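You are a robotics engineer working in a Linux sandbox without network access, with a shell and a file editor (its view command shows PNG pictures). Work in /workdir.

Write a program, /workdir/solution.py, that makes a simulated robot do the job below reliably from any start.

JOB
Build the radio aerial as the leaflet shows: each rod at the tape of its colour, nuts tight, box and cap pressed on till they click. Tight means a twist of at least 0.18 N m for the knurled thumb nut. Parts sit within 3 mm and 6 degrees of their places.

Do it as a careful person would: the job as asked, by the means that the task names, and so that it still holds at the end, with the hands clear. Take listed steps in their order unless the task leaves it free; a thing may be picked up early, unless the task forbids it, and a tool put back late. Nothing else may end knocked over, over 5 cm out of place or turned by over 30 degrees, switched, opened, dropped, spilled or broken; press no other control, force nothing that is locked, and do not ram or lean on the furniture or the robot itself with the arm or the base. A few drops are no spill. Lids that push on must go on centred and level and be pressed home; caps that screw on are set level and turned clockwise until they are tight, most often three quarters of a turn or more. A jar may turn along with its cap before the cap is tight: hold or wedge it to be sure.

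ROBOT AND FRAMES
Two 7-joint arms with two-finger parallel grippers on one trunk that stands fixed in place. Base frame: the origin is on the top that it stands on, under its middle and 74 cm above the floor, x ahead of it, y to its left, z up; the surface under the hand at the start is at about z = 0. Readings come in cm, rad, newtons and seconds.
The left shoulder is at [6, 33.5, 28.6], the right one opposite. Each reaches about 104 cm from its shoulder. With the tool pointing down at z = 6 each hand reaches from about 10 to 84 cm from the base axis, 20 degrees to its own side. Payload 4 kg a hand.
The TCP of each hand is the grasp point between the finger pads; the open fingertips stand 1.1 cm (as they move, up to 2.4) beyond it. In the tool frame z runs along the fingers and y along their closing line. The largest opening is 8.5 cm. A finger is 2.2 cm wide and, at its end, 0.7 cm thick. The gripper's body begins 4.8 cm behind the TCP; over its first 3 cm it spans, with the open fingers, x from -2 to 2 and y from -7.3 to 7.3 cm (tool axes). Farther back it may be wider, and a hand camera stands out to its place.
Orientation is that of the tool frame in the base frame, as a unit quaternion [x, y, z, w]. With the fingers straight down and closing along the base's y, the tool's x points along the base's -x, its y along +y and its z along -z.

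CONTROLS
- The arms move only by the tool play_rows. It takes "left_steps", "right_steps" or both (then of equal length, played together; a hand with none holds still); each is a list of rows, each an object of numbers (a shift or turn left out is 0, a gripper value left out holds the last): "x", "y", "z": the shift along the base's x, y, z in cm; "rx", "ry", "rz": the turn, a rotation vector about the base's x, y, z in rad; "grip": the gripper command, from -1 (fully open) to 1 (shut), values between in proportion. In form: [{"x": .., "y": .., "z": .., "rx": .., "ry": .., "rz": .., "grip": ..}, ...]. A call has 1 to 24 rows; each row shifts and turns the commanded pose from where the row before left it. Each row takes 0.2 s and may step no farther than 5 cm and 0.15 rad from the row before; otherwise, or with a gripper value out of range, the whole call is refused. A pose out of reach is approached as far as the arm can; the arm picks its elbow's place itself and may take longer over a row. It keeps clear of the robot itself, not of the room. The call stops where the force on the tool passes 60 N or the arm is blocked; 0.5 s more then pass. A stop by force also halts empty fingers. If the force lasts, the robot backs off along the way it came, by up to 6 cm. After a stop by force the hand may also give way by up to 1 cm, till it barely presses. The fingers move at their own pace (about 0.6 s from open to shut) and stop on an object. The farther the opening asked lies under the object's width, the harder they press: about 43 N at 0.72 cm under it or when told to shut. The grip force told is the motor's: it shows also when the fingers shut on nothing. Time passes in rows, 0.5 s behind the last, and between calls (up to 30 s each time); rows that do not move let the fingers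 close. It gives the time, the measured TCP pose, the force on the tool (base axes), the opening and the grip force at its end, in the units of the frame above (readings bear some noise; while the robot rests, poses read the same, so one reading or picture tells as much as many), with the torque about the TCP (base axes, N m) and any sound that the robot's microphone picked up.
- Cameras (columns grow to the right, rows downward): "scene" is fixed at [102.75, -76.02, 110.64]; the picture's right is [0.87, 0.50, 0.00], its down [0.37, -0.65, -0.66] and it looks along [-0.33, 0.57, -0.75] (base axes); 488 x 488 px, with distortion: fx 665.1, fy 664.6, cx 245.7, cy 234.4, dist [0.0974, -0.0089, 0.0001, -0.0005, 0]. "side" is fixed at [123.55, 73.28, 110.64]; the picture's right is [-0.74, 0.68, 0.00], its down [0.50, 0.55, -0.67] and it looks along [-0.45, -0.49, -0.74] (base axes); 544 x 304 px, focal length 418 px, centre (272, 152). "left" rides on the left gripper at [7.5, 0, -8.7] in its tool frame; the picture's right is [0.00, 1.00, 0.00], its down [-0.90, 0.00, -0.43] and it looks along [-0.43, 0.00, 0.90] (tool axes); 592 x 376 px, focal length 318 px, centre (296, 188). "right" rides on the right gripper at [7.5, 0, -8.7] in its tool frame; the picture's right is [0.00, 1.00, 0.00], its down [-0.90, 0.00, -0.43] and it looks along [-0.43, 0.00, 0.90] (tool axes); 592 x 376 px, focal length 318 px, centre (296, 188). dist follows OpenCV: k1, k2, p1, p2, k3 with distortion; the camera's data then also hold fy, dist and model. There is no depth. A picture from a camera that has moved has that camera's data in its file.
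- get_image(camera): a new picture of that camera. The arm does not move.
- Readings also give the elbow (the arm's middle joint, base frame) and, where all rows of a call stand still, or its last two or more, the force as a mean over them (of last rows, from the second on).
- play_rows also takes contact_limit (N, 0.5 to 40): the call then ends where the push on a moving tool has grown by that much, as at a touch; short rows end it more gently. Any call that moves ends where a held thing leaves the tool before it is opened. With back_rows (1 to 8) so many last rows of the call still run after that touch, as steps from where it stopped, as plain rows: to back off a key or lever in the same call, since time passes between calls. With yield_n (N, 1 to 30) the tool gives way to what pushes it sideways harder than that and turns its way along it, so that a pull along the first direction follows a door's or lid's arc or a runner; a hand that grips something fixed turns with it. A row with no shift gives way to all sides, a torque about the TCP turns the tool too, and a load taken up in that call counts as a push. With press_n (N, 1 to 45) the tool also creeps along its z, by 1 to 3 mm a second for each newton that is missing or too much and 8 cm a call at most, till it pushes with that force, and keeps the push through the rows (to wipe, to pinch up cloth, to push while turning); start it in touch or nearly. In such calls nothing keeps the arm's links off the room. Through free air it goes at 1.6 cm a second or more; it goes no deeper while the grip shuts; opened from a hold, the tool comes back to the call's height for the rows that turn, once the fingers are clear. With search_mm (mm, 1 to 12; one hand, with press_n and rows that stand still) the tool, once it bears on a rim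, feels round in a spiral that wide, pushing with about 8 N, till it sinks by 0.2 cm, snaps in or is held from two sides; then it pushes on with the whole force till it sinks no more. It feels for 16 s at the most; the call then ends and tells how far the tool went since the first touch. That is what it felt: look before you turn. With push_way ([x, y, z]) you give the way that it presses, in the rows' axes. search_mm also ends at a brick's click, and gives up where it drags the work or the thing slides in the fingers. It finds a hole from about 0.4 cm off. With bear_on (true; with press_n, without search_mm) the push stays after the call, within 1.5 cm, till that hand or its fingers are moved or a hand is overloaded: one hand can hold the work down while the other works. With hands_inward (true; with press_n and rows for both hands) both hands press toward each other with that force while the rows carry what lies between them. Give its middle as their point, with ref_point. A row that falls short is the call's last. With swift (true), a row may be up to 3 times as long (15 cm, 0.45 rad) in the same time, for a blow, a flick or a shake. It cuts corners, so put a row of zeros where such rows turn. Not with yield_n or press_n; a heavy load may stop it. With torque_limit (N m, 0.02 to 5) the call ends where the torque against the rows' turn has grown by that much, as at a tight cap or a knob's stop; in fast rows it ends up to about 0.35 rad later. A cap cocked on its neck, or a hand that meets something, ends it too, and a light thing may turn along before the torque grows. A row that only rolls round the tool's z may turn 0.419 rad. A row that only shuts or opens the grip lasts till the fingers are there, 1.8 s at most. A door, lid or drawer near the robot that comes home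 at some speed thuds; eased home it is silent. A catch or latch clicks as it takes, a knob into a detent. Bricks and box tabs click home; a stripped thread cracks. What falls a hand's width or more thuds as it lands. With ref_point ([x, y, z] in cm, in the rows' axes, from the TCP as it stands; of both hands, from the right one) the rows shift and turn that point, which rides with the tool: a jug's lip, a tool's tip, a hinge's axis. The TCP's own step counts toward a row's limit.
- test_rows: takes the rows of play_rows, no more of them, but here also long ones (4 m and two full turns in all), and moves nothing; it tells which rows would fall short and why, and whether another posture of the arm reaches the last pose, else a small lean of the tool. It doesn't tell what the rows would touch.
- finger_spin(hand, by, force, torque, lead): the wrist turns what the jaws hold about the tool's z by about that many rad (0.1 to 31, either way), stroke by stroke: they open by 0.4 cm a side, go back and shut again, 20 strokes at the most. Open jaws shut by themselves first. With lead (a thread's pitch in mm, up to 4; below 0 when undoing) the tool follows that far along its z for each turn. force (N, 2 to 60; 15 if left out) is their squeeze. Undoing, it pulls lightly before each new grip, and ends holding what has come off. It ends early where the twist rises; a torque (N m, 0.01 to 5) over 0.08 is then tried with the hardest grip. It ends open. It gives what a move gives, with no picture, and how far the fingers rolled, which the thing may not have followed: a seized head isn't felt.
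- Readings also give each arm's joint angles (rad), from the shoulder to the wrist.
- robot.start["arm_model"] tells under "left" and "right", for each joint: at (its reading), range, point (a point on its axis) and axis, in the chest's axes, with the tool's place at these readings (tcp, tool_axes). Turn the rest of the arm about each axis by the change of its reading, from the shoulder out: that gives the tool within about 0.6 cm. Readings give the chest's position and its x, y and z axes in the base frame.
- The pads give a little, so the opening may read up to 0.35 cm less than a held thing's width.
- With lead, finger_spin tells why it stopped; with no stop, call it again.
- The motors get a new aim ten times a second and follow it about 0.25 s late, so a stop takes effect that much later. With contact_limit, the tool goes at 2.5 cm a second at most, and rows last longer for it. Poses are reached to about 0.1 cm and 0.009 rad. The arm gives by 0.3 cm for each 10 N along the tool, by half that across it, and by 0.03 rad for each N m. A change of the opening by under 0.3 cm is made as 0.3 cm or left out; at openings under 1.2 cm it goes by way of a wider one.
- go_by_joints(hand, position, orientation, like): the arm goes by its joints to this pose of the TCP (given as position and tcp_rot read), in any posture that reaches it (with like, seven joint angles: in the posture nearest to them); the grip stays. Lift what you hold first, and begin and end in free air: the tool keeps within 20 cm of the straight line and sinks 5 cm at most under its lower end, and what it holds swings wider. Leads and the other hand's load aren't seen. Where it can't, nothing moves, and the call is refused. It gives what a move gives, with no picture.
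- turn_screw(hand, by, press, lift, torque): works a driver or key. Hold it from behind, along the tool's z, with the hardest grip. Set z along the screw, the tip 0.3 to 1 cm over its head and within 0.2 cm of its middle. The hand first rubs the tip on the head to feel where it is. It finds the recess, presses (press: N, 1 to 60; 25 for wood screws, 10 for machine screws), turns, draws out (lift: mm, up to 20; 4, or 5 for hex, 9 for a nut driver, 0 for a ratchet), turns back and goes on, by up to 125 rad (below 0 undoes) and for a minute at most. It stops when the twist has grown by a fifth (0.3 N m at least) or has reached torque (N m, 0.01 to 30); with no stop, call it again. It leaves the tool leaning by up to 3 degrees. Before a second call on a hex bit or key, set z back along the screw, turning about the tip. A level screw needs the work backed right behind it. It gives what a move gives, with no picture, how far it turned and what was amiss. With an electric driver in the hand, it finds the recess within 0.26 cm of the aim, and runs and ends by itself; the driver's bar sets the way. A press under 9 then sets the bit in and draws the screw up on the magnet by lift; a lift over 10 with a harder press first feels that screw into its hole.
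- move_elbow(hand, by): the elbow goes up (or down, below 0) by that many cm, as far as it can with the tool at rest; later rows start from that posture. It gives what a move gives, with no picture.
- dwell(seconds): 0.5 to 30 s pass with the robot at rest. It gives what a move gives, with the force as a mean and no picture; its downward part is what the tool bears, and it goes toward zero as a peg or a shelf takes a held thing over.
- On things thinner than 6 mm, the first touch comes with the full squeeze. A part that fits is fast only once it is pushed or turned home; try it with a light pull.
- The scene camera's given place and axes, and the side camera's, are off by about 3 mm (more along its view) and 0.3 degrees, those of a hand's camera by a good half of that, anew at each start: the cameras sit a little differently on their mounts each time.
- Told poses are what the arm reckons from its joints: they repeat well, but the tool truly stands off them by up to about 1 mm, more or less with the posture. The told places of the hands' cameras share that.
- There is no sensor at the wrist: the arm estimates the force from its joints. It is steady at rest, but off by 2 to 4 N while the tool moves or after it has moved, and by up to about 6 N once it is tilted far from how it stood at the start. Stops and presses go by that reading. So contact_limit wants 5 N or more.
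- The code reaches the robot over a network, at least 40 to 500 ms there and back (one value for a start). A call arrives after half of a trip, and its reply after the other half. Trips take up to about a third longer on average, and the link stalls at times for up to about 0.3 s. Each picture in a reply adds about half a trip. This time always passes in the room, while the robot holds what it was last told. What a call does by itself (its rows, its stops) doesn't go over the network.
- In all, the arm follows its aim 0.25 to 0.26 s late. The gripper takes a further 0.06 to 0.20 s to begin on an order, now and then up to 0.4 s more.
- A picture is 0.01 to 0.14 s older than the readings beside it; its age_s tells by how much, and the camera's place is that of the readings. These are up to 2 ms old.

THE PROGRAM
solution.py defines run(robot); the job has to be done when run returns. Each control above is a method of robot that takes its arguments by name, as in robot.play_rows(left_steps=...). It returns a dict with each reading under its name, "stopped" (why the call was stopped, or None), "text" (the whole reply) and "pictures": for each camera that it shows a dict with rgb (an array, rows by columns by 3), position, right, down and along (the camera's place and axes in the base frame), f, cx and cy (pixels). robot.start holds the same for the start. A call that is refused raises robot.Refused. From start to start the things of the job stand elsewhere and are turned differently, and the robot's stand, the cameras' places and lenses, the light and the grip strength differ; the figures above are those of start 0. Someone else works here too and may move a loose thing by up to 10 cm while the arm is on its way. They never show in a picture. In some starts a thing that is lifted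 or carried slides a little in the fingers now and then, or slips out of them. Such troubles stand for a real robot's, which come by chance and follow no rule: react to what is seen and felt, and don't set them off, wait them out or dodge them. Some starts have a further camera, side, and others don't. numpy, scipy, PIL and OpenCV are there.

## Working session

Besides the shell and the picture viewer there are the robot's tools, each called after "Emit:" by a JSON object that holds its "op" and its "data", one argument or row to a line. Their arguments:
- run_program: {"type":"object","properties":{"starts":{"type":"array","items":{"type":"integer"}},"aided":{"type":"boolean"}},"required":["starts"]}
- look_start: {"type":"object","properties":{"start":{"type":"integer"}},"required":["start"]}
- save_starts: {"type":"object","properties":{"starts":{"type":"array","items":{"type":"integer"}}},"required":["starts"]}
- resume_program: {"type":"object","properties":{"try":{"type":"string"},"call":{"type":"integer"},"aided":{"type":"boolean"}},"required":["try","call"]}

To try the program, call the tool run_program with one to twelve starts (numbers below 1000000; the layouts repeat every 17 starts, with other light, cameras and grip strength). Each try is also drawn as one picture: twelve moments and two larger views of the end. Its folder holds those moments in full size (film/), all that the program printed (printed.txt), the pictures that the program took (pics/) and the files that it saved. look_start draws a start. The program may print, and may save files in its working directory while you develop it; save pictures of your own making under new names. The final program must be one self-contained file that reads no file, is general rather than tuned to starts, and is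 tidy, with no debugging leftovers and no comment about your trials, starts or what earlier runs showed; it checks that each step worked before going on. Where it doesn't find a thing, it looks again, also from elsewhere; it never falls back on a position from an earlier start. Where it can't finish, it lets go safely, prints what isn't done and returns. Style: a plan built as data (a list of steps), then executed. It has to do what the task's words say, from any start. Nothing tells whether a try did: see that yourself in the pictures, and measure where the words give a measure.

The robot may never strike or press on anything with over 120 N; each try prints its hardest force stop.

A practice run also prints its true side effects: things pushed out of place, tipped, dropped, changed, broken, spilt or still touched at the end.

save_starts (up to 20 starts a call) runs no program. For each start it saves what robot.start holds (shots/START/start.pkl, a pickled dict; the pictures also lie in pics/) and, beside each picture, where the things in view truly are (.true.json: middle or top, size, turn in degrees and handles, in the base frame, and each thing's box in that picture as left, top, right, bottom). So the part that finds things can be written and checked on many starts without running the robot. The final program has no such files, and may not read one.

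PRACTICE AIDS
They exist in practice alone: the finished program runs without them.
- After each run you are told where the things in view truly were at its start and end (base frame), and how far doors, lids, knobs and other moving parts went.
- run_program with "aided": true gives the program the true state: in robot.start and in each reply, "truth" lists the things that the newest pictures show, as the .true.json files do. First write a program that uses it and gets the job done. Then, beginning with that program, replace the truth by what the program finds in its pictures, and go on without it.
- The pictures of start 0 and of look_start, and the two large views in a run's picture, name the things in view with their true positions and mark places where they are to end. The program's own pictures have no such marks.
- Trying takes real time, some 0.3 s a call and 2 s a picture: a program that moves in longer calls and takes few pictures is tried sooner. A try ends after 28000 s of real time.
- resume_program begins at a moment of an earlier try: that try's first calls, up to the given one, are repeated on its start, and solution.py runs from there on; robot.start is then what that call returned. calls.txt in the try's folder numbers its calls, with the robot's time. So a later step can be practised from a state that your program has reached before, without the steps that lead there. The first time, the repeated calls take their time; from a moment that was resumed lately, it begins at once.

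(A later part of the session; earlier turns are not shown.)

Emit:
{"op": "run_program", "data": {
  "starts": [0,1,2,4,6,7,8,9,10,12,15,5],
  "aided": true
}}

```text
start 0: the program ran to its end; ended at 70 s after 53 calls; force stops 0; side effects: none; picture: runs/009_start0/film.png
truly, at the start (base frame, cm): rod saddle middle [72.6, -8.0, 2.0], turned -23.0 degrees; red-tipped rod middle [58.0, 43.0, 2.6], turned 90.0 degrees; rod saddle middle [59.2, -35.3, 1.6], turned -174.0 degrees; yellow-tipped rod middle [58.0, 33.4, 2.6], turned 90.0 degrees; rod saddle middle [73.6, -21.3, 2.0], turned 15.0 degrees; green-tipped rod middle [58.0, 47.8, 2.6], turned 90.0 degrees; rod saddle middle [45.1, 5.9, 2.0], turned -22.0 degrees; blue-tipped rod middle [58.0, 38.2, 2.6], turned 90.0 degrees; knurled thumb nut middle [66.8, -23.4, 1.6], turned 2.0 degrees; knurled thumb nut middle [57.6, -24.3, 1.6], turned 46.0 degrees; knurled thumb nut middle [52.2, -25.2, 1.6], turned -89.0 degrees; knurled thumb nut middle [30.8, -21.2, 0.7], turned -47.0 degrees; feed box middle [53.0, -31.5, 3.4], turned 90.0 degrees; weather cap middle [60.3, -30.0, 1.9], turned -145.0 degrees; aerial leaflet middle [31.1, 15.6, 13.3], turned 89.0 degrees; aerial boom middle [58.0, 8.0, 5.3], turned 90.0 degrees
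truly, at the end (base frame, cm): rod saddle middle [72.6, -8.0, 2.0], turned -23.0 degrees; red-tipped rod middle [58.0, 43.0, 2.6], turned 90.0 degrees; rod saddle middle [59.2, -35.3, 1.6], turned -174.0 degrees; yellow-tipped rod middle [58.0, 33.4, 2.6], turned 90.0 degrees; rod saddle middle [73.6, -21.3, 2.0], turned 15.0 degrees; green-tipped rod middle [58.0, 47.8, 2.6], turned 90.0 degrees; rod saddle middle [45.1, 5.9, 2.0], turned -22.0 degrees; blue-tipped rod middle [58.0, 38.2, 2.6], turned 90.0 degrees; knurled thumb nut middle [66.8, -23.4, 1.6], turned 2.0 degrees; knurled thumb nut middle [57.6, -24.3, 1.6], turned 46.0 degrees; knurled thumb nut middle [52.2, -25.2, 1.6], turned -89.0 degrees; knurled thumb nut middle [30.8, -21.2, 0.7], turned -47.0 degrees; feed box middle [53.0, -31.5, 3.4], turned 90.0 degrees; weather cap middle [60.3, -30.0, 1.9], turned -145.0 degrees; aerial boom middle [58.0, 8.0, 5.3], turned 90.0 degrees; aerial leaflet middle [31.1, 15.6, 13.3], turned 89.0 degrees
8. -12.  30.] err [ 0.05 -0.04 -0.1 ] 0.001 [0.143, 0.634, -0.387, 1.042, 0.136, 1.461, 1.103] [30.49, -30.1, 62.71] 22.3
right [58.  1. 13.] err [0.   0.03 0.05] 0.003 [0.45, 0.913, -0.302, 1.033, 0.255, 1.225, 0.845] [36.1, -19.09, 54.42] 24.6
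right [58. -9. 13.] err [0.04 0.01 0.09] 0.006 [0.103, 0.885, -0.679, 1.255, 0.552, 1.19, 2.342] [38.21, -30.4, 55.52] 28.3
right [71.7 -8.4 12.5] err [-0.12 -0.02 -0.1 ] 0.005 [0.239, 1.216, -0.653, 0.459, 0.606, 1.55, 2.791] [44.4, -24.31, 43.62] 30.6
right [71.7 -8.4 12.5] err [ 0.16 -0.11  0.19] 0.005 [0.262, 1.213, -0.541, 0.421, 0.503, 1.56, 1.929] [44.1, -23.41, 43.6] 33.5
right [ 73.6 -21.3  12.5] err [-0.04  0.06 -0.08] 0.006 [0.044, 1.143, -0.522, 0.6, 0.471, 1.468, 1.895] [44.09, -32.01, 46.28] 35.4
right [ 73.6 -21.3  12.5] err [ 0.01 -0.06 -0.07] 0.004 [0.01, 1.164, -0.675, 0.604, 0.616, 1.487, 2.749] [44.49, -33.32, 45.63] 38.2
right [ 66.8 -23.4  12.5] err [-0.16  0.02  0.01] 0.008 [-0.136, 0.979, -0.7, 1.079, 0.593, 1.265, 2.604] [40.31, -38.4, 52.41] 40.0
right [ 66.8 -23.4  12.5] err [0.21 0.03 0.03] 0.01 [-0.058, 0.951, -0.504, 1.04, 0.422, 1.253, 1.806] [40.0, -35.6, 53.29] 42.7
right [ 60.3 -30.   12.5] err [-0.14  0.08  0.  ] 0.011 [-0.23, 0.78, -0.51, 1.412, 0.401, 1.047, 1.758] [34.4, -40.3, 58.71] 44.5
right [ 60.3 -30.   12.5] err [ 0.11 -0.06 -0.08] 0.008 [-0.321, 0.848, -0.721, 1.388, 0.586, 1.126, 2.524] [35.49, -43.51, 56.7] 47.2
right [ 53.  -31.5  12.5] err [-0.09 -0.03  0.04] 0.005 [-0.438, 0.712, -0.75, 1.681, 0.564, 0.976, 2.464] [30.31, -45.08, 60.7] 49.1
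right [ 53.  -31.5  12.5] err [0.03 0.04 0.06] 0.001 [-0.3, 0.646, -0.515, 1.677, 0.38, 0.92, 1.719] [29.78, -41.0, 62.41] 51.9
right [ 59.2 -35.3  12.5] err [-0.01 -0.07 -0.07] 0.004 [-0.321, 0.759, -0.483, 1.443, 0.379, 1.033, 1.768] [33.11, -42.72, 59.3] 53.8
right [ 59.2 -35.3  12.5] err [0.01 0.04 0.  ] 0.002 [-0.428, 0.819, -0.705, 1.44, 0.562, 1.091, 2.525] [33.4, -46.3, 57.61] 56.5
right [ 30.8 -21.2  12.5] err [-0.09 -0.02  0.02] 0.014 [-0.138, 0.321, -0.724, 2.293, 0.38, 0.641, 1.632] [18.7, -35.51, 68.6] 59.3
right [ 30.8 -21.2  12.5] err [ 0.08  0.03 -0.05] 0.008 [-0.337, 0.422, -0.991, 2.278, 0.55, 0.709, 2.353] [21.51, -39.3, 67.2] 62.0
right [45.1  5.9 12.5] err [-0.08 -0.05  0.05] 0.006 [0.681, 0.742, -0.18, 1.384, 0.143, 1.021, 0.049] [28.39, -15.61, 59.7] 67.1
right [45.1  5.9 12.5] err [ 0.1  -0.03  0.  ] 0.003 [0.581, 0.771, -0.361, 1.37, 0.288, 1.049, 0.653] [30.71, -17.5, 58.91] 69.4
real 74.92044305801392

start 1: the program ran to its end; ended at 79 s after 56 calls; force stops 0; side effects: none; picture: runs/009_start1/film.png
truly, at the start (base frame, cm): rod saddle middle [39.8, -29.5, 2.0], turned 28.0 degrees; red-tipped rod middle [78.5, 17.7, 2.6], turned 45.0 degrees; rod saddle middle [40.9, -11.5, 2.0], turned 174.0 degrees; yellow-tipped rod middle [71.7, 10.9, 2.6], turned 45.0 degrees; rod saddle middle [35.0, -43.6, 2.0], turned 26.0 degrees; green-tipped rod middle [81.9, 21.1, 2.6], turned 45.0 degrees; rod saddle middle [21.4, -15.8, 1.6], turned 16.0 degrees; blue-tipped rod middle [75.1, 14.3, 2.6], turned 45.0 degrees; knurled thumb nut middle [44.8, -26.9, 1.6], turned -4.0 degrees; knurled thumb nut middle [33.4, -35.7, 1.6], turned 161.0 degrees; knurled thumb nut middle [33.7, -27.6, 1.6], turned -15.0 degrees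; knurled thumb nut middle [18.7, -20.4, 1.6], turned 160.0 degrees; feed box middle [24.2, -36.1, 2.7], turned -147.0 degrees; weather cap middle [29.3, -38.5, 1.9], turned 45.0 degrees; aerial boom middle [53.7, -7.1, 5.3], turned 45.0 degrees; aerial leaflet middle [35.7, 15.9, 13.3], turned 46.0 degrees
truly, at the end (base frame, cm): rod saddle middle [39.8, -29.5, 2.0], turned 28.0 degrees; red-tipped rod middle [78.5, 17.7, 2.6], turned 45.0 degrees; rod saddle middle [40.9, -11.5, 2.0], turned 174.0 degrees; yellow-tipped rod middle [71.7, 10.9, 2.6], turned 45.0 degrees; rod saddle middle [35.0, -43.6, 2.0], turned 26.0 degrees; green-tipped rod middle [81.9, 21.1, 2.6], turned 45.0 degrees; rod saddle middle [21.4, -15.8, 1.6], turned 16.0 degrees; blue-tipped rod middle [75.1, 14.3, 2.6], turned 45.0 degrees; knurled thumb nut middle [44.8, -26.9, 1.6], turned -4.0 degrees; knurled thumb nut middle [33.4, -35.7, 1.6], turned 161.0 degrees; knurled thumb nut middle [33.7, -27.6, 1.6], turned -15.0 degrees; knurled thumb nut middle [18.7, -20.4, 1.6], turned 160.0 degrees; feed box middle [24.2, -36.1, 2.7], turned -147.0 degrees; weather cap middle [29.3, -38.5, 1.9], turned 45.0 degrees; aerial boom middle [53.7, -7.1, 5.3], turned 45.0 degrees; aerial leaflet middle [35.7, 15.9, 13.3], turned 46.0 degrees
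0.007 [0.503, 0.066, 0.234, 1.824, -0.075, 1.168, 0.546] [8.8, -32.1, 70.59] 44.0
right [ 48.8 -12.   13. ] err [-0.01  0.05  0.  ] 0.005 [0.592, 0.585, 0.206, 1.674, -0.14, 0.897, 0.456] [25.7, -20.4, 63.6] 45.9
right [ 41.7 -19.1  13. ] err [ 0.02 -0.01  0.08] 0.005 [0.204, 0.428, -0.218, 1.976, 0.133, 0.75, 1.859] [23.1, -30.0, 66.9] 48.9
right [ 40.9 -11.5  12.5] err [-0.01  0.06 -0.08] 0.006 [0.342, 0.497, -0.29, 1.89, 0.195, 0.782, 1.861] [25.0, -26.81, 65.59] 50.1
right [ 40.9 -11.5  12.5] err [ 0.03 -0.14  0.03] 0.003 [0.171, 0.538, -0.529, 1.887, 0.36, 0.813, 2.616] [26.99, -30.01, 64.9] 52.3
right [ 44.8 -26.9  12.5] err [ 0.02 -0.04  0.  ] 0.004 [-0.169, 0.489, -0.443, 1.944, 0.297, 0.771, 2.663] [25.09, -36.9, 65.92] 54.0
right [ 44.8 -26.9  12.5] err [ 0.    0.17 -0.02] 0.003 [0.012, 0.456, -0.194, 1.948, 0.122, 0.75, 1.932] [24.39, -33.3, 66.4] 56.2
right [ 39.8 -29.5  12.5] err [-0.04 -0.06 -0.01] 0.006 [-0.059, 0.36, -0.197, 2.121, 0.108, 0.667, 1.957] [20.59, -34.39, 68.01] 57.3
right [ 39.8 -29.5  12.5] err [ 0.07 -0.01 -0.01] 0.004 [-0.223, 0.391, -0.415, 2.103, 0.241, 0.695, 2.707] [21.3, -37.12, 67.6] 59.4
right [ 33.4 -35.7  12.5] err [-0.02  0.05  0.05] 0.005 [-0.428, 0.26, -0.387, 2.3, 0.169, 0.602, 2.777] [15.4, -37.9, 69.3] 60.6
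right [ 33.4 -35.7  12.5] err [-0.01 -0.05 -0.04] 0.004 [-0.257, 0.248, -0.182, 2.302, 0.077, 0.599, 1.974] [15.79, -36.12, 69.41] 62.7
right [ 29.3 -38.5  12.5] err [-0.07  0.05 -0.03] 0.004 [-0.363, 0.178, -0.14, 2.405, 0.042, 0.564, 2.019] [12.7, -36.11, 70.03] 63.8
right [ 29.3 -38.5  12.5] err [ 0.09 -0.06 -0.04] 0.004 [-0.525, 0.194, -0.328, 2.396, 0.117, 0.567, 2.838] [12.49, -37.4, 69.91] 65.9
right [ 24.2 -36.1  12.5] err [-0.1  -0.01  0.05] 0.006 [-1.304, 0.244, -1.281, 2.529, 0.436, 0.579, 2.461] [7.6, -42.51, 69.59] 69.0
right [ 24.2 -36.1  12.5] err [ 0.08  0.06 -0.08] 0.004 [-1.082, 0.155, -0.991, 2.529, 0.257, 0.541, 1.77] [8.11, -38.61, 70.21] 71.2
right [ 35.  -43.6  12.5] err [-0.01 -0.11  0.  ] 0.012 [-0.956, 0.41, -0.761, 2.189, 0.428, 0.7, 1.616] [14.79, -46.82, 67.38] 72.5
right [ 35.  -43.6  12.5] err [-0.08  0.02  0.06] 0.006 [-1.112, 0.496, -1.007, 2.194, 0.614, 0.763, 2.295] [13.91, -50.9, 65.89] 74.6
right [ 21.4 -15.8  12.5] err [ 0.01  0.02 -0.03] 0.007 [-0.038, 0.328, -1.07, 2.407, 0.511, 0.637, 1.464] [19.0, -34.39, 68.6] 76.9
right [ 21.4 -15.8  12.5] err [0.07 0.07 0.  ] 0.008 [-0.187, 0.501, -1.342, 2.398, 0.73, 0.764, 2.1] [25.1, -37.71, 65.8] 79.0
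real 85.64799475669861

start 2: the program ran to its end; ended at 53 s after 53 calls; force stops 0; side effects: none; picture: runs/009_start2/film.png
truly, at the start (base frame, cm): rod saddle middle [61.5, -10.1, 2.0], turned 120.0 degrees; red-tipped rod middle [58.0, 53.0, 2.6], turned 90.0 degrees; rod saddle middle [67.8, 3.0, 2.0], turned 69.0 degrees; yellow-tipped rod middle [58.0, 43.4, 2.6], turned 90.0 degrees; rod saddle middle [73.6, 3.3, 1.6], turned 99.0 degrees; green-tipped rod middle [58.0, 57.8, 2.6], turned 90.0 degrees; rod saddle middle [50.6, -3.5, 2.0], turned 92.0 degrees; blue-tipped rod middle [58.0, 48.2, 2.6], turned 90.0 degrees; knurled thumb nut middle [70.0, -9.2, 1.6], turned 64.0 degrees; knurled thumb nut middle [61.5, -15.5, 1.6], turned 90.0 degrees; knurled thumb nut middle [53.7, -11.4, 1.6], turned -7.0 degrees; knurled thumb nut middle [36.4, -13.7, 0.7], turned -113.0 degrees; feed box middle [53.3, -20.5, 2.7], turned -80.0 degrees; weather cap middle [65.6, -21.6, 1.9], turned 45.0 degrees; aerial boom middle [58.0, 18.0, 5.3], turned 90.0 degrees; aerial leaflet middle [28.2, 24.4, 13.3], turned 92.0 degrees
truly, at the end (base frame, cm): rod saddle middle [61.5, -10.1, 2.0], turned 120.0 degrees; red-tipped rod middle [58.0, 53.0, 2.6], turned 90.0 degrees; rod saddle middle [67.8, 3.0, 2.0], turned 69.0 degrees; yellow-tipped rod middle [58.0, 43.4, 2.6], turned 90.0 degrees; rod saddle middle [73.6, 3.3, 1.6], turned 99.0 degrees; green-tipped rod middle [58.0, 57.8, 2.6], turned 90.0 degrees; rod saddle middle [50.6, -3.5, 2.0], turned 92.0 degrees; blue-tipped rod middle [58.0, 48.2, 2.6], turned 90.0 degrees; knurled thumb nut middle [70.0, -9.2, 1.6], turned 64.0 degrees; knurled thumb nut middle [61.5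, -15.5, 1.6], turned 90.0 degrees; knurled thumb nut middle [53.7, -11.4, 1.6], turned -7.0 degrees; knurled thumb nut middle [36.4, -13.7, 0.7], turned -113.0 degrees; feed box middle [53.3, -20.5, 2.7], turned -80.0 degrees; weather cap middle [65.6, -21.6, 1.9], turned 45.0 degrees; aerial leaflet middle [28.2, 24.4, 13.3], turned 92.0 degrees; aerial boom middle [58.0, 18.0, 5.3], turned 90.0 degrees
58. -2. 30.] err [ 0.02  0.04 -0.06] 0.002 [0.386, 0.733, -0.272, 0.834, 0.096, 1.536, 0.986] [32.19, -23.01, 60.0] 18.1
right [58. 11. 13.] err [ 0.11 -0.05  0.01] 0.003 [0.644, 1.087, -0.201, 0.634, 0.178, 1.429, 0.808] [36.11, -11.08, 48.2] 19.9
right [58.  1. 13.] err [-0.03  0.06  0.03] 0.01 [0.356, 0.953, -0.532, 1.028, 0.443, 1.26, 2.321] [38.2, -21.7, 53.2] 22.9
right [50.6 -3.5 12.5] err [-0.07 -0.03 -0.03] 0.012 [0.234, 0.798, -0.639, 1.443, 0.517, 1.066, 2.548] [35.21, -26.72, 58.3] 24.3
right [50.6 -3.5 12.5] err [ 0.05  0.02 -0.04] 0.004 [0.339, 0.754, -0.428, 1.433, 0.333, 1.028, 1.796] [33.2, -24.0, 59.5] 26.6
right [ 61.5 -10.1  12.5] err [ 0.02 -0.04 -0.08] 0.008 [0.223, 0.881, -0.349, 1.138, 0.284, 1.173, 1.873] [37.71, -26.4, 55.51] 28.0
right [ 61.5 -10.1  12.5] err [-0.04 -0.06  0.05] 0.009 [0.129, 0.915, -0.565, 1.148, 0.468, 1.197, 2.665] [38.9, -29.41, 54.51] 30.2
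right [70.  -9.2 12.5] err [0.12 0.07 0.04] 0.007 [0.229, 1.14, -0.525, 0.604, 0.48, 1.471, 2.784] [43.29, -25.01, 46.41] 31.5
right [70.  -9.2 12.5] err [-0.15  0.02 -0.15] 0.004 [0.255, 1.11, -0.386, 0.641, 0.351, 1.429, 1.923] [42.51, -24.09, 47.49] 33.8
right [66.5  2.2 12.5] err [ 0.04 -0.01  0.04] 0.005 [0.452, 1.189, -0.393, 0.452, 0.367, 1.531, 1.955] [41.29, -16.51, 44.5] 35.2
right [66.5  2.2 12.5] err [0.01 0.02 0.01] 0.007 [0.433, 1.199, -0.494, 0.452, 0.452, 1.538, 2.833] [41.69, -17.19, 44.21] 37.6
right [67.5 -0.  12.5] err [-0.05  0.05  0.02] 0.005 [0.396, 1.183, -0.487, 0.487, 0.452, 1.522, 2.826] [42.08, -18.61, 44.71] 38.6
right [67.5 -0.  12.5] err [ 0.04 -0.08 -0.02] 0.007 [0.412, 1.175, -0.372, 0.485, 0.339, 1.513, 1.951] [41.72, -17.99, 45.1] 40.8
right [ 65.6 -21.6  12.5] err [ 0.02 -0.08  0.01] 0.006 [0.028, 0.89, -0.351, 1.119, 0.298, 1.178, 1.868] [38.52, -32.7, 55.32] 42.8
right [ 65.6 -21.6  12.5] err [0.05 0.05 0.02] 0.008 [-0.061, 0.934, -0.564, 1.107, 0.471, 1.222, 2.674] [39.49, -35.7, 53.89] 45.0
right [ 53.3 -20.5  12.5] err [-0.07 -0.02 -0.06] 0.01 [-0.115, 0.709, -0.613, 1.607, 0.471, 0.983, 2.55] [32.81, -36.69, 60.79] 46.6
right [ 53.3 -20.5  12.5] err [0.01 0.03 0.04] 0.002 [0.012, 0.653, -0.389, 1.616, 0.293, 0.927, 1.806] [31.4, -33.29, 62.08] 48.8
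right [ 36.4 -13.7  12.5] err [-0.08  0.01 -0.06] 0.006 [0.164, 0.445, -0.527, 2.047, 0.326, 0.728, 1.73] [23.7, -30.7, 66.7] 50.6
right [ 36.4 -13.7  12.5] err [ 0.1  -0.01  0.  ] 0.002 [0.003, 0.51, -0.759, 2.039, 0.494, 0.78, 2.457] [26.11, -33.62, 65.49] 52.8
real 61.574920654296875

start 4: the program ran to its end; ended at 67 s after 54 calls; force stops 0; side effects: none; picture: runs/009_start4/film.png
truly, at the start (base frame, cm): rod saddle middle [58.6, -34.7, 1.6], turned -15.0 degrees; red-tipped rod middle [58.0, 43.0, 2.6], turned 90.0 degrees; rod saddle middle [75.1, -26.8, 1.6], turned -178.0 degrees; yellow-tipped rod middle [58.0, 33.4, 2.6], turned 90.0 degrees; rod saddle middle [70.4, -16.6, 2.0], turned -6.0 degrees; green-tipped rod middle [58.0, 47.8, 2.6], turned 90.0 degrees; rod saddle middle [34.3, -27.8, 1.1], turned 37.0 degrees; blue-tipped rod middle [58.0, 38.2, 2.6], turned 90.0 degrees; knurled thumb nut middle [65.0, -20.9, 1.6], turned -90.0 degrees; knurled thumb nut middle [59.2, -25.5, 1.6], turned 54.0 degrees; knurled thumb nut middle [55.9, -20.1, 1.6], turned 132.0 degrees; knurled thumb nut middle [48.0, -22.4, 1.6], turned 160.0 degrees; feed box middle [52.6, -34.2, 2.7], turned -5.0 degrees; weather cap middle [63.0, -31.5, 1.9], turned 90.0 degrees; aerial leaflet middle [29.6, 11.2, 13.3], turned 92.0 degrees; aerial boom middle [58.0, 8.0, 5.3], turned 90.0 degrees
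truly, at the end (base frame, cm): rod saddle middle [58.6, -34.7, 1.6], turned -15.0 degrees; red-tipped rod middle [58.0, 43.0, 2.6], turned 90.0 degrees; rod saddle middle [75.1, -26.8, 1.6], turned -178.0 degrees; yellow-tipped rod middle [58.0, 33.4, 2.6], turned 90.0 degrees; rod saddle middle [70.4, -16.6, 2.0], turned -6.0 degrees; green-tipped rod middle [58.0, 47.8, 2.6], turned 90.0 degrees; rod saddle middle [34.3, -27.8, 1.1], turned 37.0 degrees; blue-tipped rod middle [58.0, 38.2, 2.6], turned 90.0 degrees; knurled thumb nut middle [65.0, -20.9, 1.6], turned -90.0 degrees; knurled thumb nut middle [59.2, -25.5, 1.6], turned 54.0 degrees; knurled thumb nut middle [55.9, -20.1, 1.6], turned 132.0 degrees; knurled thumb nut middle [48.0, -22.4, 1.6], turned 160.0 degrees; feed box middle [52.6, -34.2, 2.7], turned -5.0 degrees; weather cap middle [63.0, -31.5, 1.9], turned 90.0 degrees; aerial leaflet middle [29.6, 11.2, 13.3], turned 92.0 degrees; aerial boom middle [58.0, 8.0, 5.3], turned 90.0 degrees
-0.11] 0.009 [0.424, 0.604, 0.195, 1.052, -0.211, 1.477, 1.332] [28.11, -23.59, 63.08] 27.5
right [58.  1. 13.] err [ 0.01 -0.04  0.07] 0.003 [0.674, 0.89, 0.227, 1.051, -0.192, 1.216, 1.108] [32.01, -13.0, 54.99] 30.1
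right [58. -9. 13.] err [-0.03  0.02 -0.11] 0.011 [0.339, 0.784, -0.169, 1.285, 0.129, 1.079, 2.613] [34.1, -23.7, 58.48] 34.0
right [ 65.  -20.9  12.5] err [ 0.04 -0.06 -0.01] 0.012 [0.117, 0.862, -0.169, 1.134, 0.133, 1.157, 2.88] [37.68, -29.79, 56.11] 35.5
right [ 65.  -20.9  12.5] err [-0.09  0.05  0.  ] 0.013 [0.232, 0.852, 0.063, 1.138, -0.049, 1.161, 2.073] [37.0, -26.18, 56.2] 37.7
right [ 70.4 -16.6  12.5] err [0.   0.03 0.01] 0.003 [0.264, 1.021, 0.047, 0.777, -0.04, 1.347, 2.07] [40.81, -24.2, 50.5] 39.0
right [ 70.4 -16.6  12.5] err [ 0.   -0.01 -0.01] 0.006 [0.197, 1.025, -0.147, 0.784, 0.126, 1.337, 2.896] [41.29, -26.5, 50.5] 41.3
right [ 75.1 -26.8  12.5] err [ 0.04 -0.11  0.06] 0.005 [0.058, 1.143, -0.126, 0.517, 0.115, 1.489, 2.922] [44.2, -31.29, 46.1] 42.8
right [ 75.1 -26.8  12.5] err [-0.03  0.1  -0.03] 0.007 [0.099, 1.129, 0.045, 0.543, -0.044, 1.47, 2.056] [43.9, -29.8, 46.6] 45.2
right [ 63.  -31.5  12.5] err [0.   0.01 0.  ] 0.011 [0.038, 0.773, 0.024, 1.304, -0.017, 1.061, 2.075] [35.4, -32.39, 58.69] 46.9
right [ 63.  -31.5  12.5] err [ 0.05 -0.02 -0.02] 0.01 [-0.075, 0.791, -0.194, 1.292, 0.162, 1.077, 2.833] [35.7, -35.81, 58.32] 49.1
right [ 58.6 -34.7  12.5] err [-0.12  0.03  0.06] 0.006 [-0.157, 0.698, -0.202, 1.478, 0.148, 0.983, 2.836] [32.49, -37.81, 60.91] 50.5
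right [ 58.6 -34.7  12.5] err [ 0.13  0.08 -0.05] 0.005 [-0.007, 0.689, 0.045, 1.477, -0.035, 0.979, 2.079] [32.82, -33.71, 61.0] 53.0
right [ 52.6 -34.2  12.5] err [-0.1  -0.03 -0.07] 0.003 [-0.01, 0.569, 0.028, 1.717, -0.019, 0.853, 2.075] [28.7, -33.8, 64.01] 54.4
right [ 52.6 -34.2  12.5] err [ 0.11 -0.05  0.05] 0.008 [-0.166, 0.588, -0.208, 1.698, 0.154, 0.874, 2.813] [28.81, -37.41, 63.72] 56.7
right [ 59.2 -25.5  12.5] err [-0.03 -0.05  0.01] 0.001 [0.003, 0.724, -0.232, 1.433, 0.182, 1.007, 2.817] [33.79, -33.4, 60.2] 58.9
right [ 59.2 -25.5  12.5] err [-0.03 -0.03  0.06] 0.005 [0.138, 0.705, 0.003, 1.442, -0.005, 0.993, 2.061] [33.11, -29.8, 60.58] 61.2
right [ 34.3 -27.8  12.5] err [ 0.    0.15 -0.04] 0.005 [0.162, 0.264, -0.024, 2.271, 0.01, 0.611, 2.044] [16.9, -31.78, 69.2] 64.0
right [ 34.3 -27.8  12.5] err [ 0.03  0.   -0.06] 0.006 [-0.049, 0.276, -0.265, 2.269, 0.117, 0.606, 2.841] [17.21, -34.11, 69.1] 66.3
real 72.23536658287048

start 6: the program ran to its end; ended at 66 s after 53 calls; force stops 0; side effects: none; picture: runs/009_start6/film.png
truly, at the start (base frame, cm): rod saddle middle [42.7, 4.0, 2.0], turned 94.0 degrees; red-tipped rod middle [48.0, 43.0, 2.6], turned 90.0 degrees; rod saddle middle [58.1, 9.5, 2.0], turned -136.0 degrees; yellow-tipped rod middle [48.0, 33.4, 2.6], turned 90.0 degrees; rod saddle middle [43.5, -8.6, 2.0], turned 146.0 degrees; green-tipped rod middle [48.0, 47.8, 2.6], turned 90.0 degrees; rod saddle middle [41.1, 9.0, 2.0], turned 166.0 degrees; blue-tipped rod middle [48.0, 38.2, 2.6], turned 90.0 degrees; knurled thumb nut middle [56.7, -23.4, 1.6], turned -172.0 degrees; knurled thumb nut middle [51.5, -25.5, 1.6], turned 90.0 degrees; knurled thumb nut middle [45.0, -19.2, 1.6],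 turned -102.0 degrees; knurled thumb nut middle [30.9, -21.9, 0.9], turned 63.0 degrees; feed box middle [42.9, -28.8, 2.7], turned 111.0 degrees; weather cap middle [49.1, -32.3, 1.9], turned -61.0 degrees; aerial boom middle [48.0, 8.0, 5.3], turned 90.0 degrees; aerial board middle [48.0, 8.0, 2.1], turned 90.0 degrees
truly, at the end (base frame, cm): rod saddle middle [42.7, 4.0, 2.0], turned 94.0 degrees; red-tipped rod middle [48.0, 43.0, 2.6], turned 90.0 degrees; rod saddle middle [58.1, 9.5, 2.0], turned -136.0 degrees; yellow-tipped rod middle [48.0, 33.4, 2.6], turned 90.0 degrees; rod saddle middle [43.5, -8.6, 2.0], turned 146.0 degrees; green-tipped rod middle [48.0, 47.8, 2.6], turned 90.0 degrees; rod saddle middle [41.1, 9.0, 2.0], turned 166.0 degrees; blue-tipped rod middle [48.0, 38.2, 2.6], turned 90.0 degrees; knurled thumb nut middle [56.7, -23.4, 1.6], turned -172.0 degrees; knurled thumb nut middle [51.5, -25.5, 1.6], turned 90.0 degrees; knurled thumb nut middle [45.0, -19.2, 1.6], turned -102.0 degrees; knurled thumb nut middle [30.9, -21.9, 0.9], turned 63.0 degrees; feed box middle [42.9, -28.8, 2.7], turned 111.0 degrees; weather cap middle [49.1, -32.3, 1.9], turned -61.0 degrees; aerial leaflet middle [17.4, 3.5, 13.3], turned 89.0 degrees; aerial boom middle [48.0, 8.0, 5.3], turned 90.0 degrees
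-12.  30.] err [ 0.11  0.06 -0.02] 0.01 [0.08, 0.419, -0.483, 1.408, 0.099, 1.316, 1.025] [22.79, -32.32, 67.1] 21.3
right [48.  1. 13.] err [-0.01 -0.01  0.  ] 0.005 [0.464, 0.744, -0.38, 1.415, 0.297, 1.035, 0.667] [31.6, -20.82, 59.7] 23.6
right [48. -9. 13.] err [ 0.01  0.02 -0.02] 0.004 [0.04, 0.752, -0.803, 1.62, 0.609, 1.037, 2.117] [34.4, -32.59, 59.62] 27.0
right [43.5 -8.6 12.5] err [-0.04 -0.03  0.  ] 0.007 [0.012, 0.731, -0.904, 1.758, 0.681, 0.993, 2.337] [33.79, -33.43, 60.2] 28.8
right [43.5 -8.6 12.5] err [ 0.04 -0.02  0.02] 0.003 [0.131, 0.648, -0.677, 1.758, 0.496, 0.915, 1.609] [30.9, -30.41, 62.4] 31.3
right [42.7  4.  12.5] err [ 0.09 -0.05 -0.04] 0.004 [0.4, 0.792, -0.691, 1.484, 0.548, 1.065, 1.62] [33.62, -22.1, 58.4] 33.9
right [42.7  4.  12.5] err [-0.09  0.11  0.01] 0.008 [0.304, 0.873, -0.908, 1.478, 0.717, 1.147, 2.403] [36.69, -24.2, 56.01] 37.2
right [41.1  9.  12.5] err [ 0.05 -0.04  0.05] 0.009 [0.426, 0.918, -0.901, 1.37, 0.733, 1.203, 2.419] [36.49, -19.99, 54.49] 38.8
right [41.1  9.  12.5] err [-0.01  0.01  0.03] 0.005 [0.51, 0.841, -0.695, 1.382, 0.562, 1.115, 1.639] [33.52, -18.4, 56.9] 41.3
right [58.1  9.5 12.5] err [-0.05  0.05 -0.15] 0.007 [0.511, 1.119, -0.614, 0.698, 0.546, 1.436, 1.841] [39.19, -15.1, 47.31] 43.3
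right [58.1  9.5 12.5] err [ 0.02 -0.1   0.08] 0.005 [0.469, 1.141, -0.773, 0.71, 0.689, 1.459, 2.684] [40.3, -16.39, 46.5] 45.8
right [ 56.7 -23.4  12.5] err [0.06 0.05 0.03] 0.007 [-0.232, 0.799, -0.747, 1.504, 0.588, 1.07, 2.494] [34.9, -40.6, 58.22] 49.2
right [ 56.7 -23.4  12.5] err [-0.04 -0.04 -0.02] 0.003 [-0.12, 0.733, -0.52, 1.51, 0.405, 1.007, 1.728] [33.69, -37.01, 59.99] 52.6
right [ 49.1 -32.3  12.5] err [-0.02 -0.05  0.01] 0.007 [-0.342, 0.572, -0.513, 1.819, 0.356, 0.843, 1.728] [27.0, -41.1, 64.11] 54.4
right [ 49.1 -32.3  12.5] err [ 0.02  0.04 -0.03] 0.006 [-0.478, 0.641, -0.75, 1.813, 0.552, 0.906, 2.442] [27.7, -45.01, 62.59] 56.9
right [ 42.9 -28.8  12.5] err [-0.05  0.01  0.06] 0.003 [-0.468, 0.546, -0.81, 2.004, 0.543, 0.819, 2.409] [24.8, -43.31, 64.81] 58.5
right [ 42.9 -28.8  12.5] err [ 0.05 -0.03 -0.08] 0.004 [-0.305, 0.48, -0.564, 2.005, 0.365, 0.759, 1.689] [23.99, -39.4, 66.11] 61.2
right [ 30.9 -21.9  12.5] err [-0.03  0.03  0.09] 0.011 [-0.169, 0.314, -0.721, 2.297, 0.363, 0.637, 1.663] [18.29, -35.81, 68.71] 63.1
right [ 30.9 -21.9  12.5] err [-0.02  0.07 -0.07] 0.005 [-0.36, 0.407, -0.979, 2.292, 0.536, 0.689, 2.365] [20.8, -39.39, 67.41] 65.7
real 69.46532702445984

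start 7: the program ran to its end; ended at 92 s after 56 calls; force stops 0; side effects: none; picture: runs/009_start7/film.png
truly, at the start (base frame, cm): rod saddle middle [49.2, -31.5, 2.0], turned 130.0 degrees; red-tipped rod middle [78.5, 17.7, 2.6], turned 45.0 degrees; rod saddle middle [40.4, -12.4, 2.0], turned 3.0 degrees; yellow-tipped rod middle [71.7, 10.9, 2.6], turned 45.0 degrees; rod saddle middle [54.9, -22.0, 2.0], turned -54.0 degrees; green-tipped rod middle [81.9, 21.1, 2.6], turned 45.0 degrees; rod saddle middle [9.1, -7.5, 1.1], turned -123.0 degrees; blue-tipped rod middle [75.1, 14.3, 2.6], turned 45.0 degrees; knurled thumb nut middle [39.8, -38.1, 1.6], turned 13.0 degrees; knurled thumb nut middle [41.2, -26.3, 1.6], turned 68.0 degrees; knurled thumb nut middle [34.2, -23.8, 1.6], turned 152.0 degrees; knurled thumb nut middle [34.9, -16.8, 1.6], turned -45.0 degrees; feed box middle [29.7, -33.8, 2.7], turned 167.0 degrees; weather cap middle [33.6, -41.6, 1.9], turned -98.0 degrees; aerial boom middle [53.7, -7.1, 5.3], turned 45.0 degrees; aerial leaflet middle [30.8, 14.1, 13.3], turned 35.0 degrees
truly, at the end (base frame, cm): rod saddle middle [49.2, -31.5, 2.0], turned 130.0 degrees; red-tipped rod middle [78.5, 17.7, 2.6], turned 45.0 degrees; rod saddle middle [40.4, -12.4, 2.0], turned 3.0 degrees; yellow-tipped rod middle [71.7, 10.9, 2.6], turned 45.0 degrees; rod saddle middle [54.9, -22.0, 2.0], turned -54.0 degrees; green-tipped rod middle [81.9, 21.1, 2.6], turned 45.0 degrees; rod saddle middle [9.1, -7.5, 1.1], turned -123.0 degrees; blue-tipped rod middle [75.1, 14.3, 2.6], turned 45.0 degrees; knurled thumb nut middle [39.8, -38.1, 1.6], turned 13.0 degrees; knurled thumb nut middle [41.2, -26.3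, 1.6], turned 68.0 degrees; knurled thumb nut middle [34.2, -23.8, 1.6], turned 152.0 degrees; knurled thumb nut middle [34.9, -16.8, 1.6], turned -45.0 degrees; feed box middle [29.7, -33.8, 2.7], turned 167.0 degrees; weather cap middle [33.6, -41.6, 1.9], turned -98.0 degrees; aerial leaflet middle [30.8, 14.1, 13.3], turned 35.0 degrees; aerial boom middle [53.7, -7.1, 5.3], turned 45.0 degrees
9 -0.02 -0.08] 0.002 [0.721, 0.065, 0.466, 1.833, -0.091, 1.166, 0.559] [8.6, -31.49, 70.59] 46.3
right [ 48.8 -12.   13. ] err [-0.14 -0.    0.1 ] 0.003 [0.716, 0.597, 0.401, 1.682, -0.281, 0.92, 0.583] [24.41, -17.8, 63.19] 49.4
right [ 41.7 -19.1  13. ] err [ 0.02  0.09 -0.05] 0.004 [0.368, 0.417, 0.0, 1.984, -0.002, 0.738, 1.988] [22.1, -27.41, 67.1] 53.3
right [ 40.4 -12.4  12.5] err [ 0.03  0.03 -0.05] 0.007 [0.48, 0.466, -0.08, 1.92, 0.058, 0.764, 1.998] [22.91, -24.8, 66.21] 54.8
right [ 40.4 -12.4  12.5] err [ 0.07 -0.04  0.07] 0.004 [0.318, 0.48, -0.3, 1.92, 0.201, 0.77, 2.756] [24.41, -27.5, 65.99] 57.2
right [ 41.2 -26.3  12.5] err [-0.05 -0.02  0.03] 0.007 [-0.003, 0.398, -0.237, 2.056, 0.129, 0.705, 2.829] [22.21, -33.6, 67.4] 58.8
right [ 41.2 -26.3  12.5] err [ 0.03  0.08 -0.01] 0.004 [0.199, 0.384, 0.014, 2.063, -0.005, 0.695, 2.056] [21.59, -30.4, 67.6] 61.3
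right [ 49.2 -31.5  12.5] err [-0.09  0.    0.02] 0.005 [0.091, 0.508, 0.08, 1.833, -0.049, 0.803, 2.101] [26.5, -31.7, 65.29] 63.5
right [ 49.2 -31.5  12.5] err [ 0.03 -0.04  0.07] 0.003 [-0.084, 0.52, -0.162, 1.819, 0.108, 0.813, 2.857] [26.69, -35.29, 65.09] 66.7
right [ 54.9 -22.   12.5] err [ 0.03 -0.13 -0.05] 0.004 [0.079, 0.653, -0.22, 1.576, 0.164, 0.929, 2.815] [31.41, -31.6, 62.09] 69.2
right [ 54.9 -22.   12.5] err [0.01 0.11 0.06] 0.004 [0.236, 0.637, 0.024, 1.58, -0.017, 0.927, 2.07] [30.49, -27.69, 62.41] 72.4
right [ 39.8 -38.1  12.5] err [0.03 0.01 0.  ] 0.007 [-0.047, 0.353, 0.143, 2.119, -0.089, 0.674, 2.155] [20.6, -34.16, 68.0] 74.4
right [ 39.8 -38.1  12.5] err [ 0.06 -0.03 -0.03] 0.007 [-0.232, 0.361, -0.106, 2.11, 0.07, 0.674, 2.882] [20.3, -36.89, 68.0] 76.8
right [ 33.6 -41.6  12.5] err [-0.03  0.01 -0.02] 0.005 [-0.377, 0.264, -0.079, 2.271, 0.026, 0.606, 2.939] [15.89, -37.5, 69.19] 78.2
right [ 33.6 -41.6  12.5] err [-0.02 -0.01 -0.01] 0.005 [-0.204, 0.258, 0.119, 2.274, -0.047, 0.609, 2.112] [16.52, -35.7, 69.2] 80.7
right [ 29.7 -33.8  12.5] err [ 0.    0.08 -0.01] 0.004 [-0.04, 0.166, -0.005, 2.416, 0.003, 0.559, 2.058] [12.9, -33.8, 70.08] 82.3
right [ 29.7 -33.8  12.5] err [0.   0.02 0.  ] 0.005 [-0.202, 0.176, -0.19, 2.407, 0.068, 0.565, 2.889] [13.0, -35.0, 70.02] 84.7
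right [ 9.1 -7.5 12.5] err [-0.02 -0.04  0.03] 0.004 [0.609, 0.387, -1.045, 2.337, 0.545, 0.677, 2.334] [19.11, -24.88, 67.69] 88.8
right [ 9.1 -7.5 12.5] err [ 0.04  0.1  -0.03] 0.004 [0.787, 0.305, -0.792, 2.335, 0.374, 0.623, 1.628] [15.2, -24.79, 68.81] 91.2
real 95.12539482116699

start 8: the program ran to its end; ended at 52 s after 53 calls; force stops 0; side effects: none; picture: runs/009_start8/film.png
truly, at the start (base frame, cm): rod saddle middle [53.4, -0.7, 2.0], turned 95.0 degrees; red-tipped rod middle [58.0, 53.0, 2.6], turned 90.0 degrees; rod saddle middle [73.5, -8.8, 2.0], turned -49.0 degrees; yellow-tipped rod middle [58.0, 43.4, 2.6], turned 90.0 degrees; rod saddle middle [64.3, 1.0, 2.0], turned -77.0 degrees; green-tipped rod middle [58.0, 57.8, 2.6], turned 90.0 degrees; rod saddle middle [51.3, 4.6, 2.0], turned -160.0 degrees; blue-tipped rod middle [58.0, 48.2, 2.6], turned 90.0 degrees; knurled thumb nut middle [69.8, -16.6, 1.6], turned -62.0 degrees; knurled thumb nut middle [61.5, -15.5, 1.6], turned 90.0 degrees; knurled thumb nut middle [54.5, -15.5, 1.6], turned 90.0 degrees; knurled thumb nut middle [44.7, -16.4, 1.6], turned 121.0 degrees; feed box middle [52.5, -24.3, 2.7], turned 2.0 degrees; weather cap middle [65.2, -21.2, 1.9], turned 111.0 degrees; aerial leaflet middle [28.7, 21.5, 13.3], turned 95.0 degrees; aerial boom middle [58.0, 18.0, 5.3], turned 90.0 degrees
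truly, at the end (base frame, cm): rod saddle middle [53.4, -0.7, 2.0], turned 95.0 degrees; red-tipped rod middle [58.0, 53.0, 2.6], turned 90.0 degrees; rod saddle middle [73.5, -8.8, 2.0], turned -49.0 degrees; yellow-tipped rod middle [58.0, 43.4, 2.6], turned 90.0 degrees; rod saddle middle [64.3, 1.0, 2.0], turned -77.0 degrees; green-tipped rod middle [58.0, 57.8, 2.6], turned 90.0 degrees; rod saddle middle [51.3, 4.6, 2.0], turned -160.0 degrees; blue-tipped rod middle [58.0, 48.2, 2.6], turned 90.0 degrees; knurled thumb nut middle [69.8, -16.6, 1.6], turned -62.0 degrees; knurled thumb nut middle [61.5, -15.5, 1.6], turned 90.0 degrees; knurled thumb nut middle [54.5, -15.5, 1.6], turned 90.0 degrees; knurled thumb nut middle [44.7, -16.4, 1.6], turned 121.0 degrees; feed box middle [52.5, -24.3, 2.7], turned 2.0 degrees; weather cap middle [65.2, -21.2, 1.9], turned 111.0 degrees; aerial leaflet middle [28.7, 21.5, 13.3], turned 95.0 degrees; aerial boom middle [58.0, 18.0, 5.3], turned 90.0 degrees
2. 30.] err [-0.01  0.   -0.03] 0.004 [0.344, 0.742, -0.38, 0.838, 0.171, 1.538, 0.946] [32.79, -24.01, 59.7] 18.4
right [58. 11. 13.] err [ 0.08 -0.02  0.05] 0.008 [0.625, 1.103, -0.29, 0.613, 0.262, 1.454, 0.773] [36.71, -11.5, 47.68] 20.0
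right [58.  1. 13.] err [-0.2  -0.02 -0.04] 0.007 [0.33, 0.97, -0.609, 1.028, 0.511, 1.281, 2.281] [38.9, -22.5, 52.72] 23.1
right [53.4 -0.7 12.5] err [ 0.12 -0.03  0.14] 0.005 [0.253, 0.897, -0.707, 1.264, 0.583, 1.18, 2.56] [37.81, -25.5, 55.2] 24.4
right [53.4 -0.7 12.5] err [-0.09  0.05 -0.05] 0.001 [0.347, 0.845, -0.499, 1.271, 0.407, 1.126, 1.768] [35.61, -22.9, 56.7] 26.5
right [51.3  4.6 12.5] err [ 0.1  -0.08  0.  ] 0.003 [0.447, 0.881, -0.513, 1.196, 0.426, 1.168, 1.772] [35.39, -19.61, 55.6] 27.6
right [51.3  4.6 12.5] err [-0.03  0.01 -0.01] 0.003 [0.365, 0.934, -0.717, 1.192, 0.6, 1.222, 2.569] [37.61, -21.7, 53.9] 29.7
right [64.3  1.  12.5] err [-0.02 -0.03 -0.02] 0.004 [0.346, 1.126, -0.658, 0.693, 0.588, 1.443, 2.728] [41.79, -20.8, 46.98] 31.1
right [64.3  1.  12.5] err [-0.06  0.03 -0.01] 0.006 [0.386, 1.103, -0.506, 0.689, 0.454, 1.422, 1.869] [40.9, -19.51, 47.89] 33.4
right [72.1 -9.3 12.5] err [ 0.01 -0.09 -0.04] 0.007 [0.257, 1.21, -0.471, 0.421, 0.431, 1.555, 1.953] [44.09, -23.59, 43.71] 34.9
right [72.1 -9.3 12.5] err [0.09 0.04 0.12] 0.006 [0.248, 1.218, -0.552, 0.417, 0.51, 1.562, 2.831] [44.28, -24.0, 43.5] 37.0
right [ 69.8 -16.6  12.5] err [-0.05  0.13 -0.06] 0.006 [0.061, 1.07, -0.602, 0.808, 0.536, 1.379, 2.707] [42.69, -31.41, 49.11] 38.8
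right [ 69.8 -16.6  12.5] err [ 0.03 -0.23  0.04] 0.005 [0.103, 1.038, -0.436, 0.815, 0.386, 1.347, 1.878] [42.0, -29.9, 50.2] 41.7
right [ 65.2 -21.2  12.5] err [-0.01  0.08  0.01] 0.007 [-0.012, 0.901, -0.449, 1.129, 0.368, 1.185, 1.827] [38.78, -34.0, 54.99] 42.8
right [ 65.2 -21.2  12.5] err [-0.04  0.01 -0.04] 0.003 [-0.086, 0.944, -0.644, 1.126, 0.543, 1.232, 2.62] [39.68, -36.61, 53.61] 44.9
right [ 61.5 -15.5  12.5] err [ 0.04 -0.04  0.08] 0.007 [-0.012, 0.902, -0.667, 1.229, 0.555, 1.187, 2.581] [38.79, -34.09, 55.0] 46.0
right [ 61.5 -15.5  12.5] err [-0.01  0.11  0.02] 0.002 [0.079, 0.857, -0.463, 1.229, 0.379, 1.14, 1.796] [37.49, -31.11, 56.39] 48.0
right [ 52.5 -24.3  12.5] err [-0.02 -0.03 -0.15] 0.002 [-0.119, 0.642, -0.468, 1.676, 0.347, 0.908, 1.752] [30.7, -36.61, 62.49] 50.1
right [ 52.5 -24.3  12.5] err [ 0.01  0.01 -0.01] 0.008 [-0.262, 0.707, -0.714, 1.667, 0.536, 0.97, 2.498] [31.91, -40.6, 60.8] 52.2
real 59.881455421447754

start 9: the program ran to its end; ended at 57 s after 53 calls; force stops 0; side effects: none; picture: runs/009_start9/film.png
truly, at the start (base frame, cm): rod saddle middle [71.8, -11.2, 2.0], turned 144.0 degrees; red-tipped rod middle [58.0, 53.0, 2.6], turned 90.0 degrees; rod saddle middle [73.5, -18.0, 2.0], turned 159.0 degrees; yellow-tipped rod middle [58.0, 43.4, 2.6], turned 90.0 degrees; rod saddle middle [74.7, 15.7, 1.8], turned 18.0 degrees; green-tipped rod middle [58.0, 57.8, 2.6], turned 90.0 degrees; rod saddle middle [49.4, 10.1, 2.0], turned -152.0 degrees; blue-tipped rod middle [58.0, 48.2, 2.6], turned 90.0 degrees; knurled thumb nut middle [68.6, -4.3, 1.6], turned -22.0 degrees; knurled thumb nut middle [58.0, -15.9, 1.6], turned 44.0 degrees; knurled thumb nut middle [56.5, -7.7, 1.6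], turned 158.0 degrees; knurled thumb nut middle [47.4, -5.4, 1.6], turned 134.0 degrees; feed box middle [53.7, -21.6, 2.7], turned -138.0 degrees; weather cap middle [59.8, -20.4, 1.9], turned -175.0 degrees; aerial leaflet middle [27.9, 25.0, 13.3], turned 82.0 degrees; aerial boom middle [58.0, 18.0, 5.3], turned 90.0 degrees
truly, at the end (base frame, cm): rod saddle middle [71.8, -11.2, 2.0], turned 144.0 degrees; red-tipped rod middle [58.0, 53.0, 2.6], turned 90.0 degrees; rod saddle middle [73.5, -18.0, 2.0], turned 159.0 degrees; yellow-tipped rod middle [58.0, 43.4, 2.6], turned 90.0 degrees; rod saddle middle [74.7, 15.7, 1.8], turned 18.0 degrees; green-tipped rod middle [58.0, 57.8, 2.6], turned 90.0 degrees; rod saddle middle [49.4, 10.1, 2.0], turned -152.0 degrees; blue-tipped rod middle [58.0, 48.2, 2.6], turned 90.0 degrees; knurled thumb nut middle [68.6, -4.3, 1.6], turned -22.0 degrees; knurled thumb nut middle [58.0, -15.9, 1.6], turned 44.0 degrees; knurled thumb nut middle [56.5, -7.7, 1.6], turned 158.0 degrees; knurled thumb nut middle [47.4, -5.4, 1.6], turned 134.0 degrees; feed box middle [53.7, -21.6, 2.7], turned -138.0 degrees; weather cap middle [59.8, -20.4, 1.9], turned -175.0 degrees; aerial boom middle [58.0, 18.0, 5.3], turned 90.0 degrees; aerial board middle [58.0, 18.0, 2.1], turned 90.0 degrees
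ht [58. -2. 30.] err [-0.08  0.05 -0.09] 0.006 [0.36, 0.74, -0.347, 0.836, 0.15, 1.539, 0.962] [32.6, -23.6, 59.82] 17.4
right [58. 11. 13.] err [0.11 0.   0.03] 0.006 [0.628, 1.089, -0.264, 0.641, 0.236, 1.426, 0.782] [36.39, -11.6, 48.21] 19.0
right [58.  1. 13.] err [-0.08  0.02  0.01] 0.005 [0.344, 0.963, -0.581, 1.028, 0.496, 1.274, 2.285] [38.6, -22.1, 52.9] 21.9
right [68.6 -4.3 12.5] err [0.04 0.04 0.08] 0.002 [0.295, 1.166, -0.6, 0.562, 0.548, 1.499, 2.777] [43.09, -22.4, 45.5] 23.9
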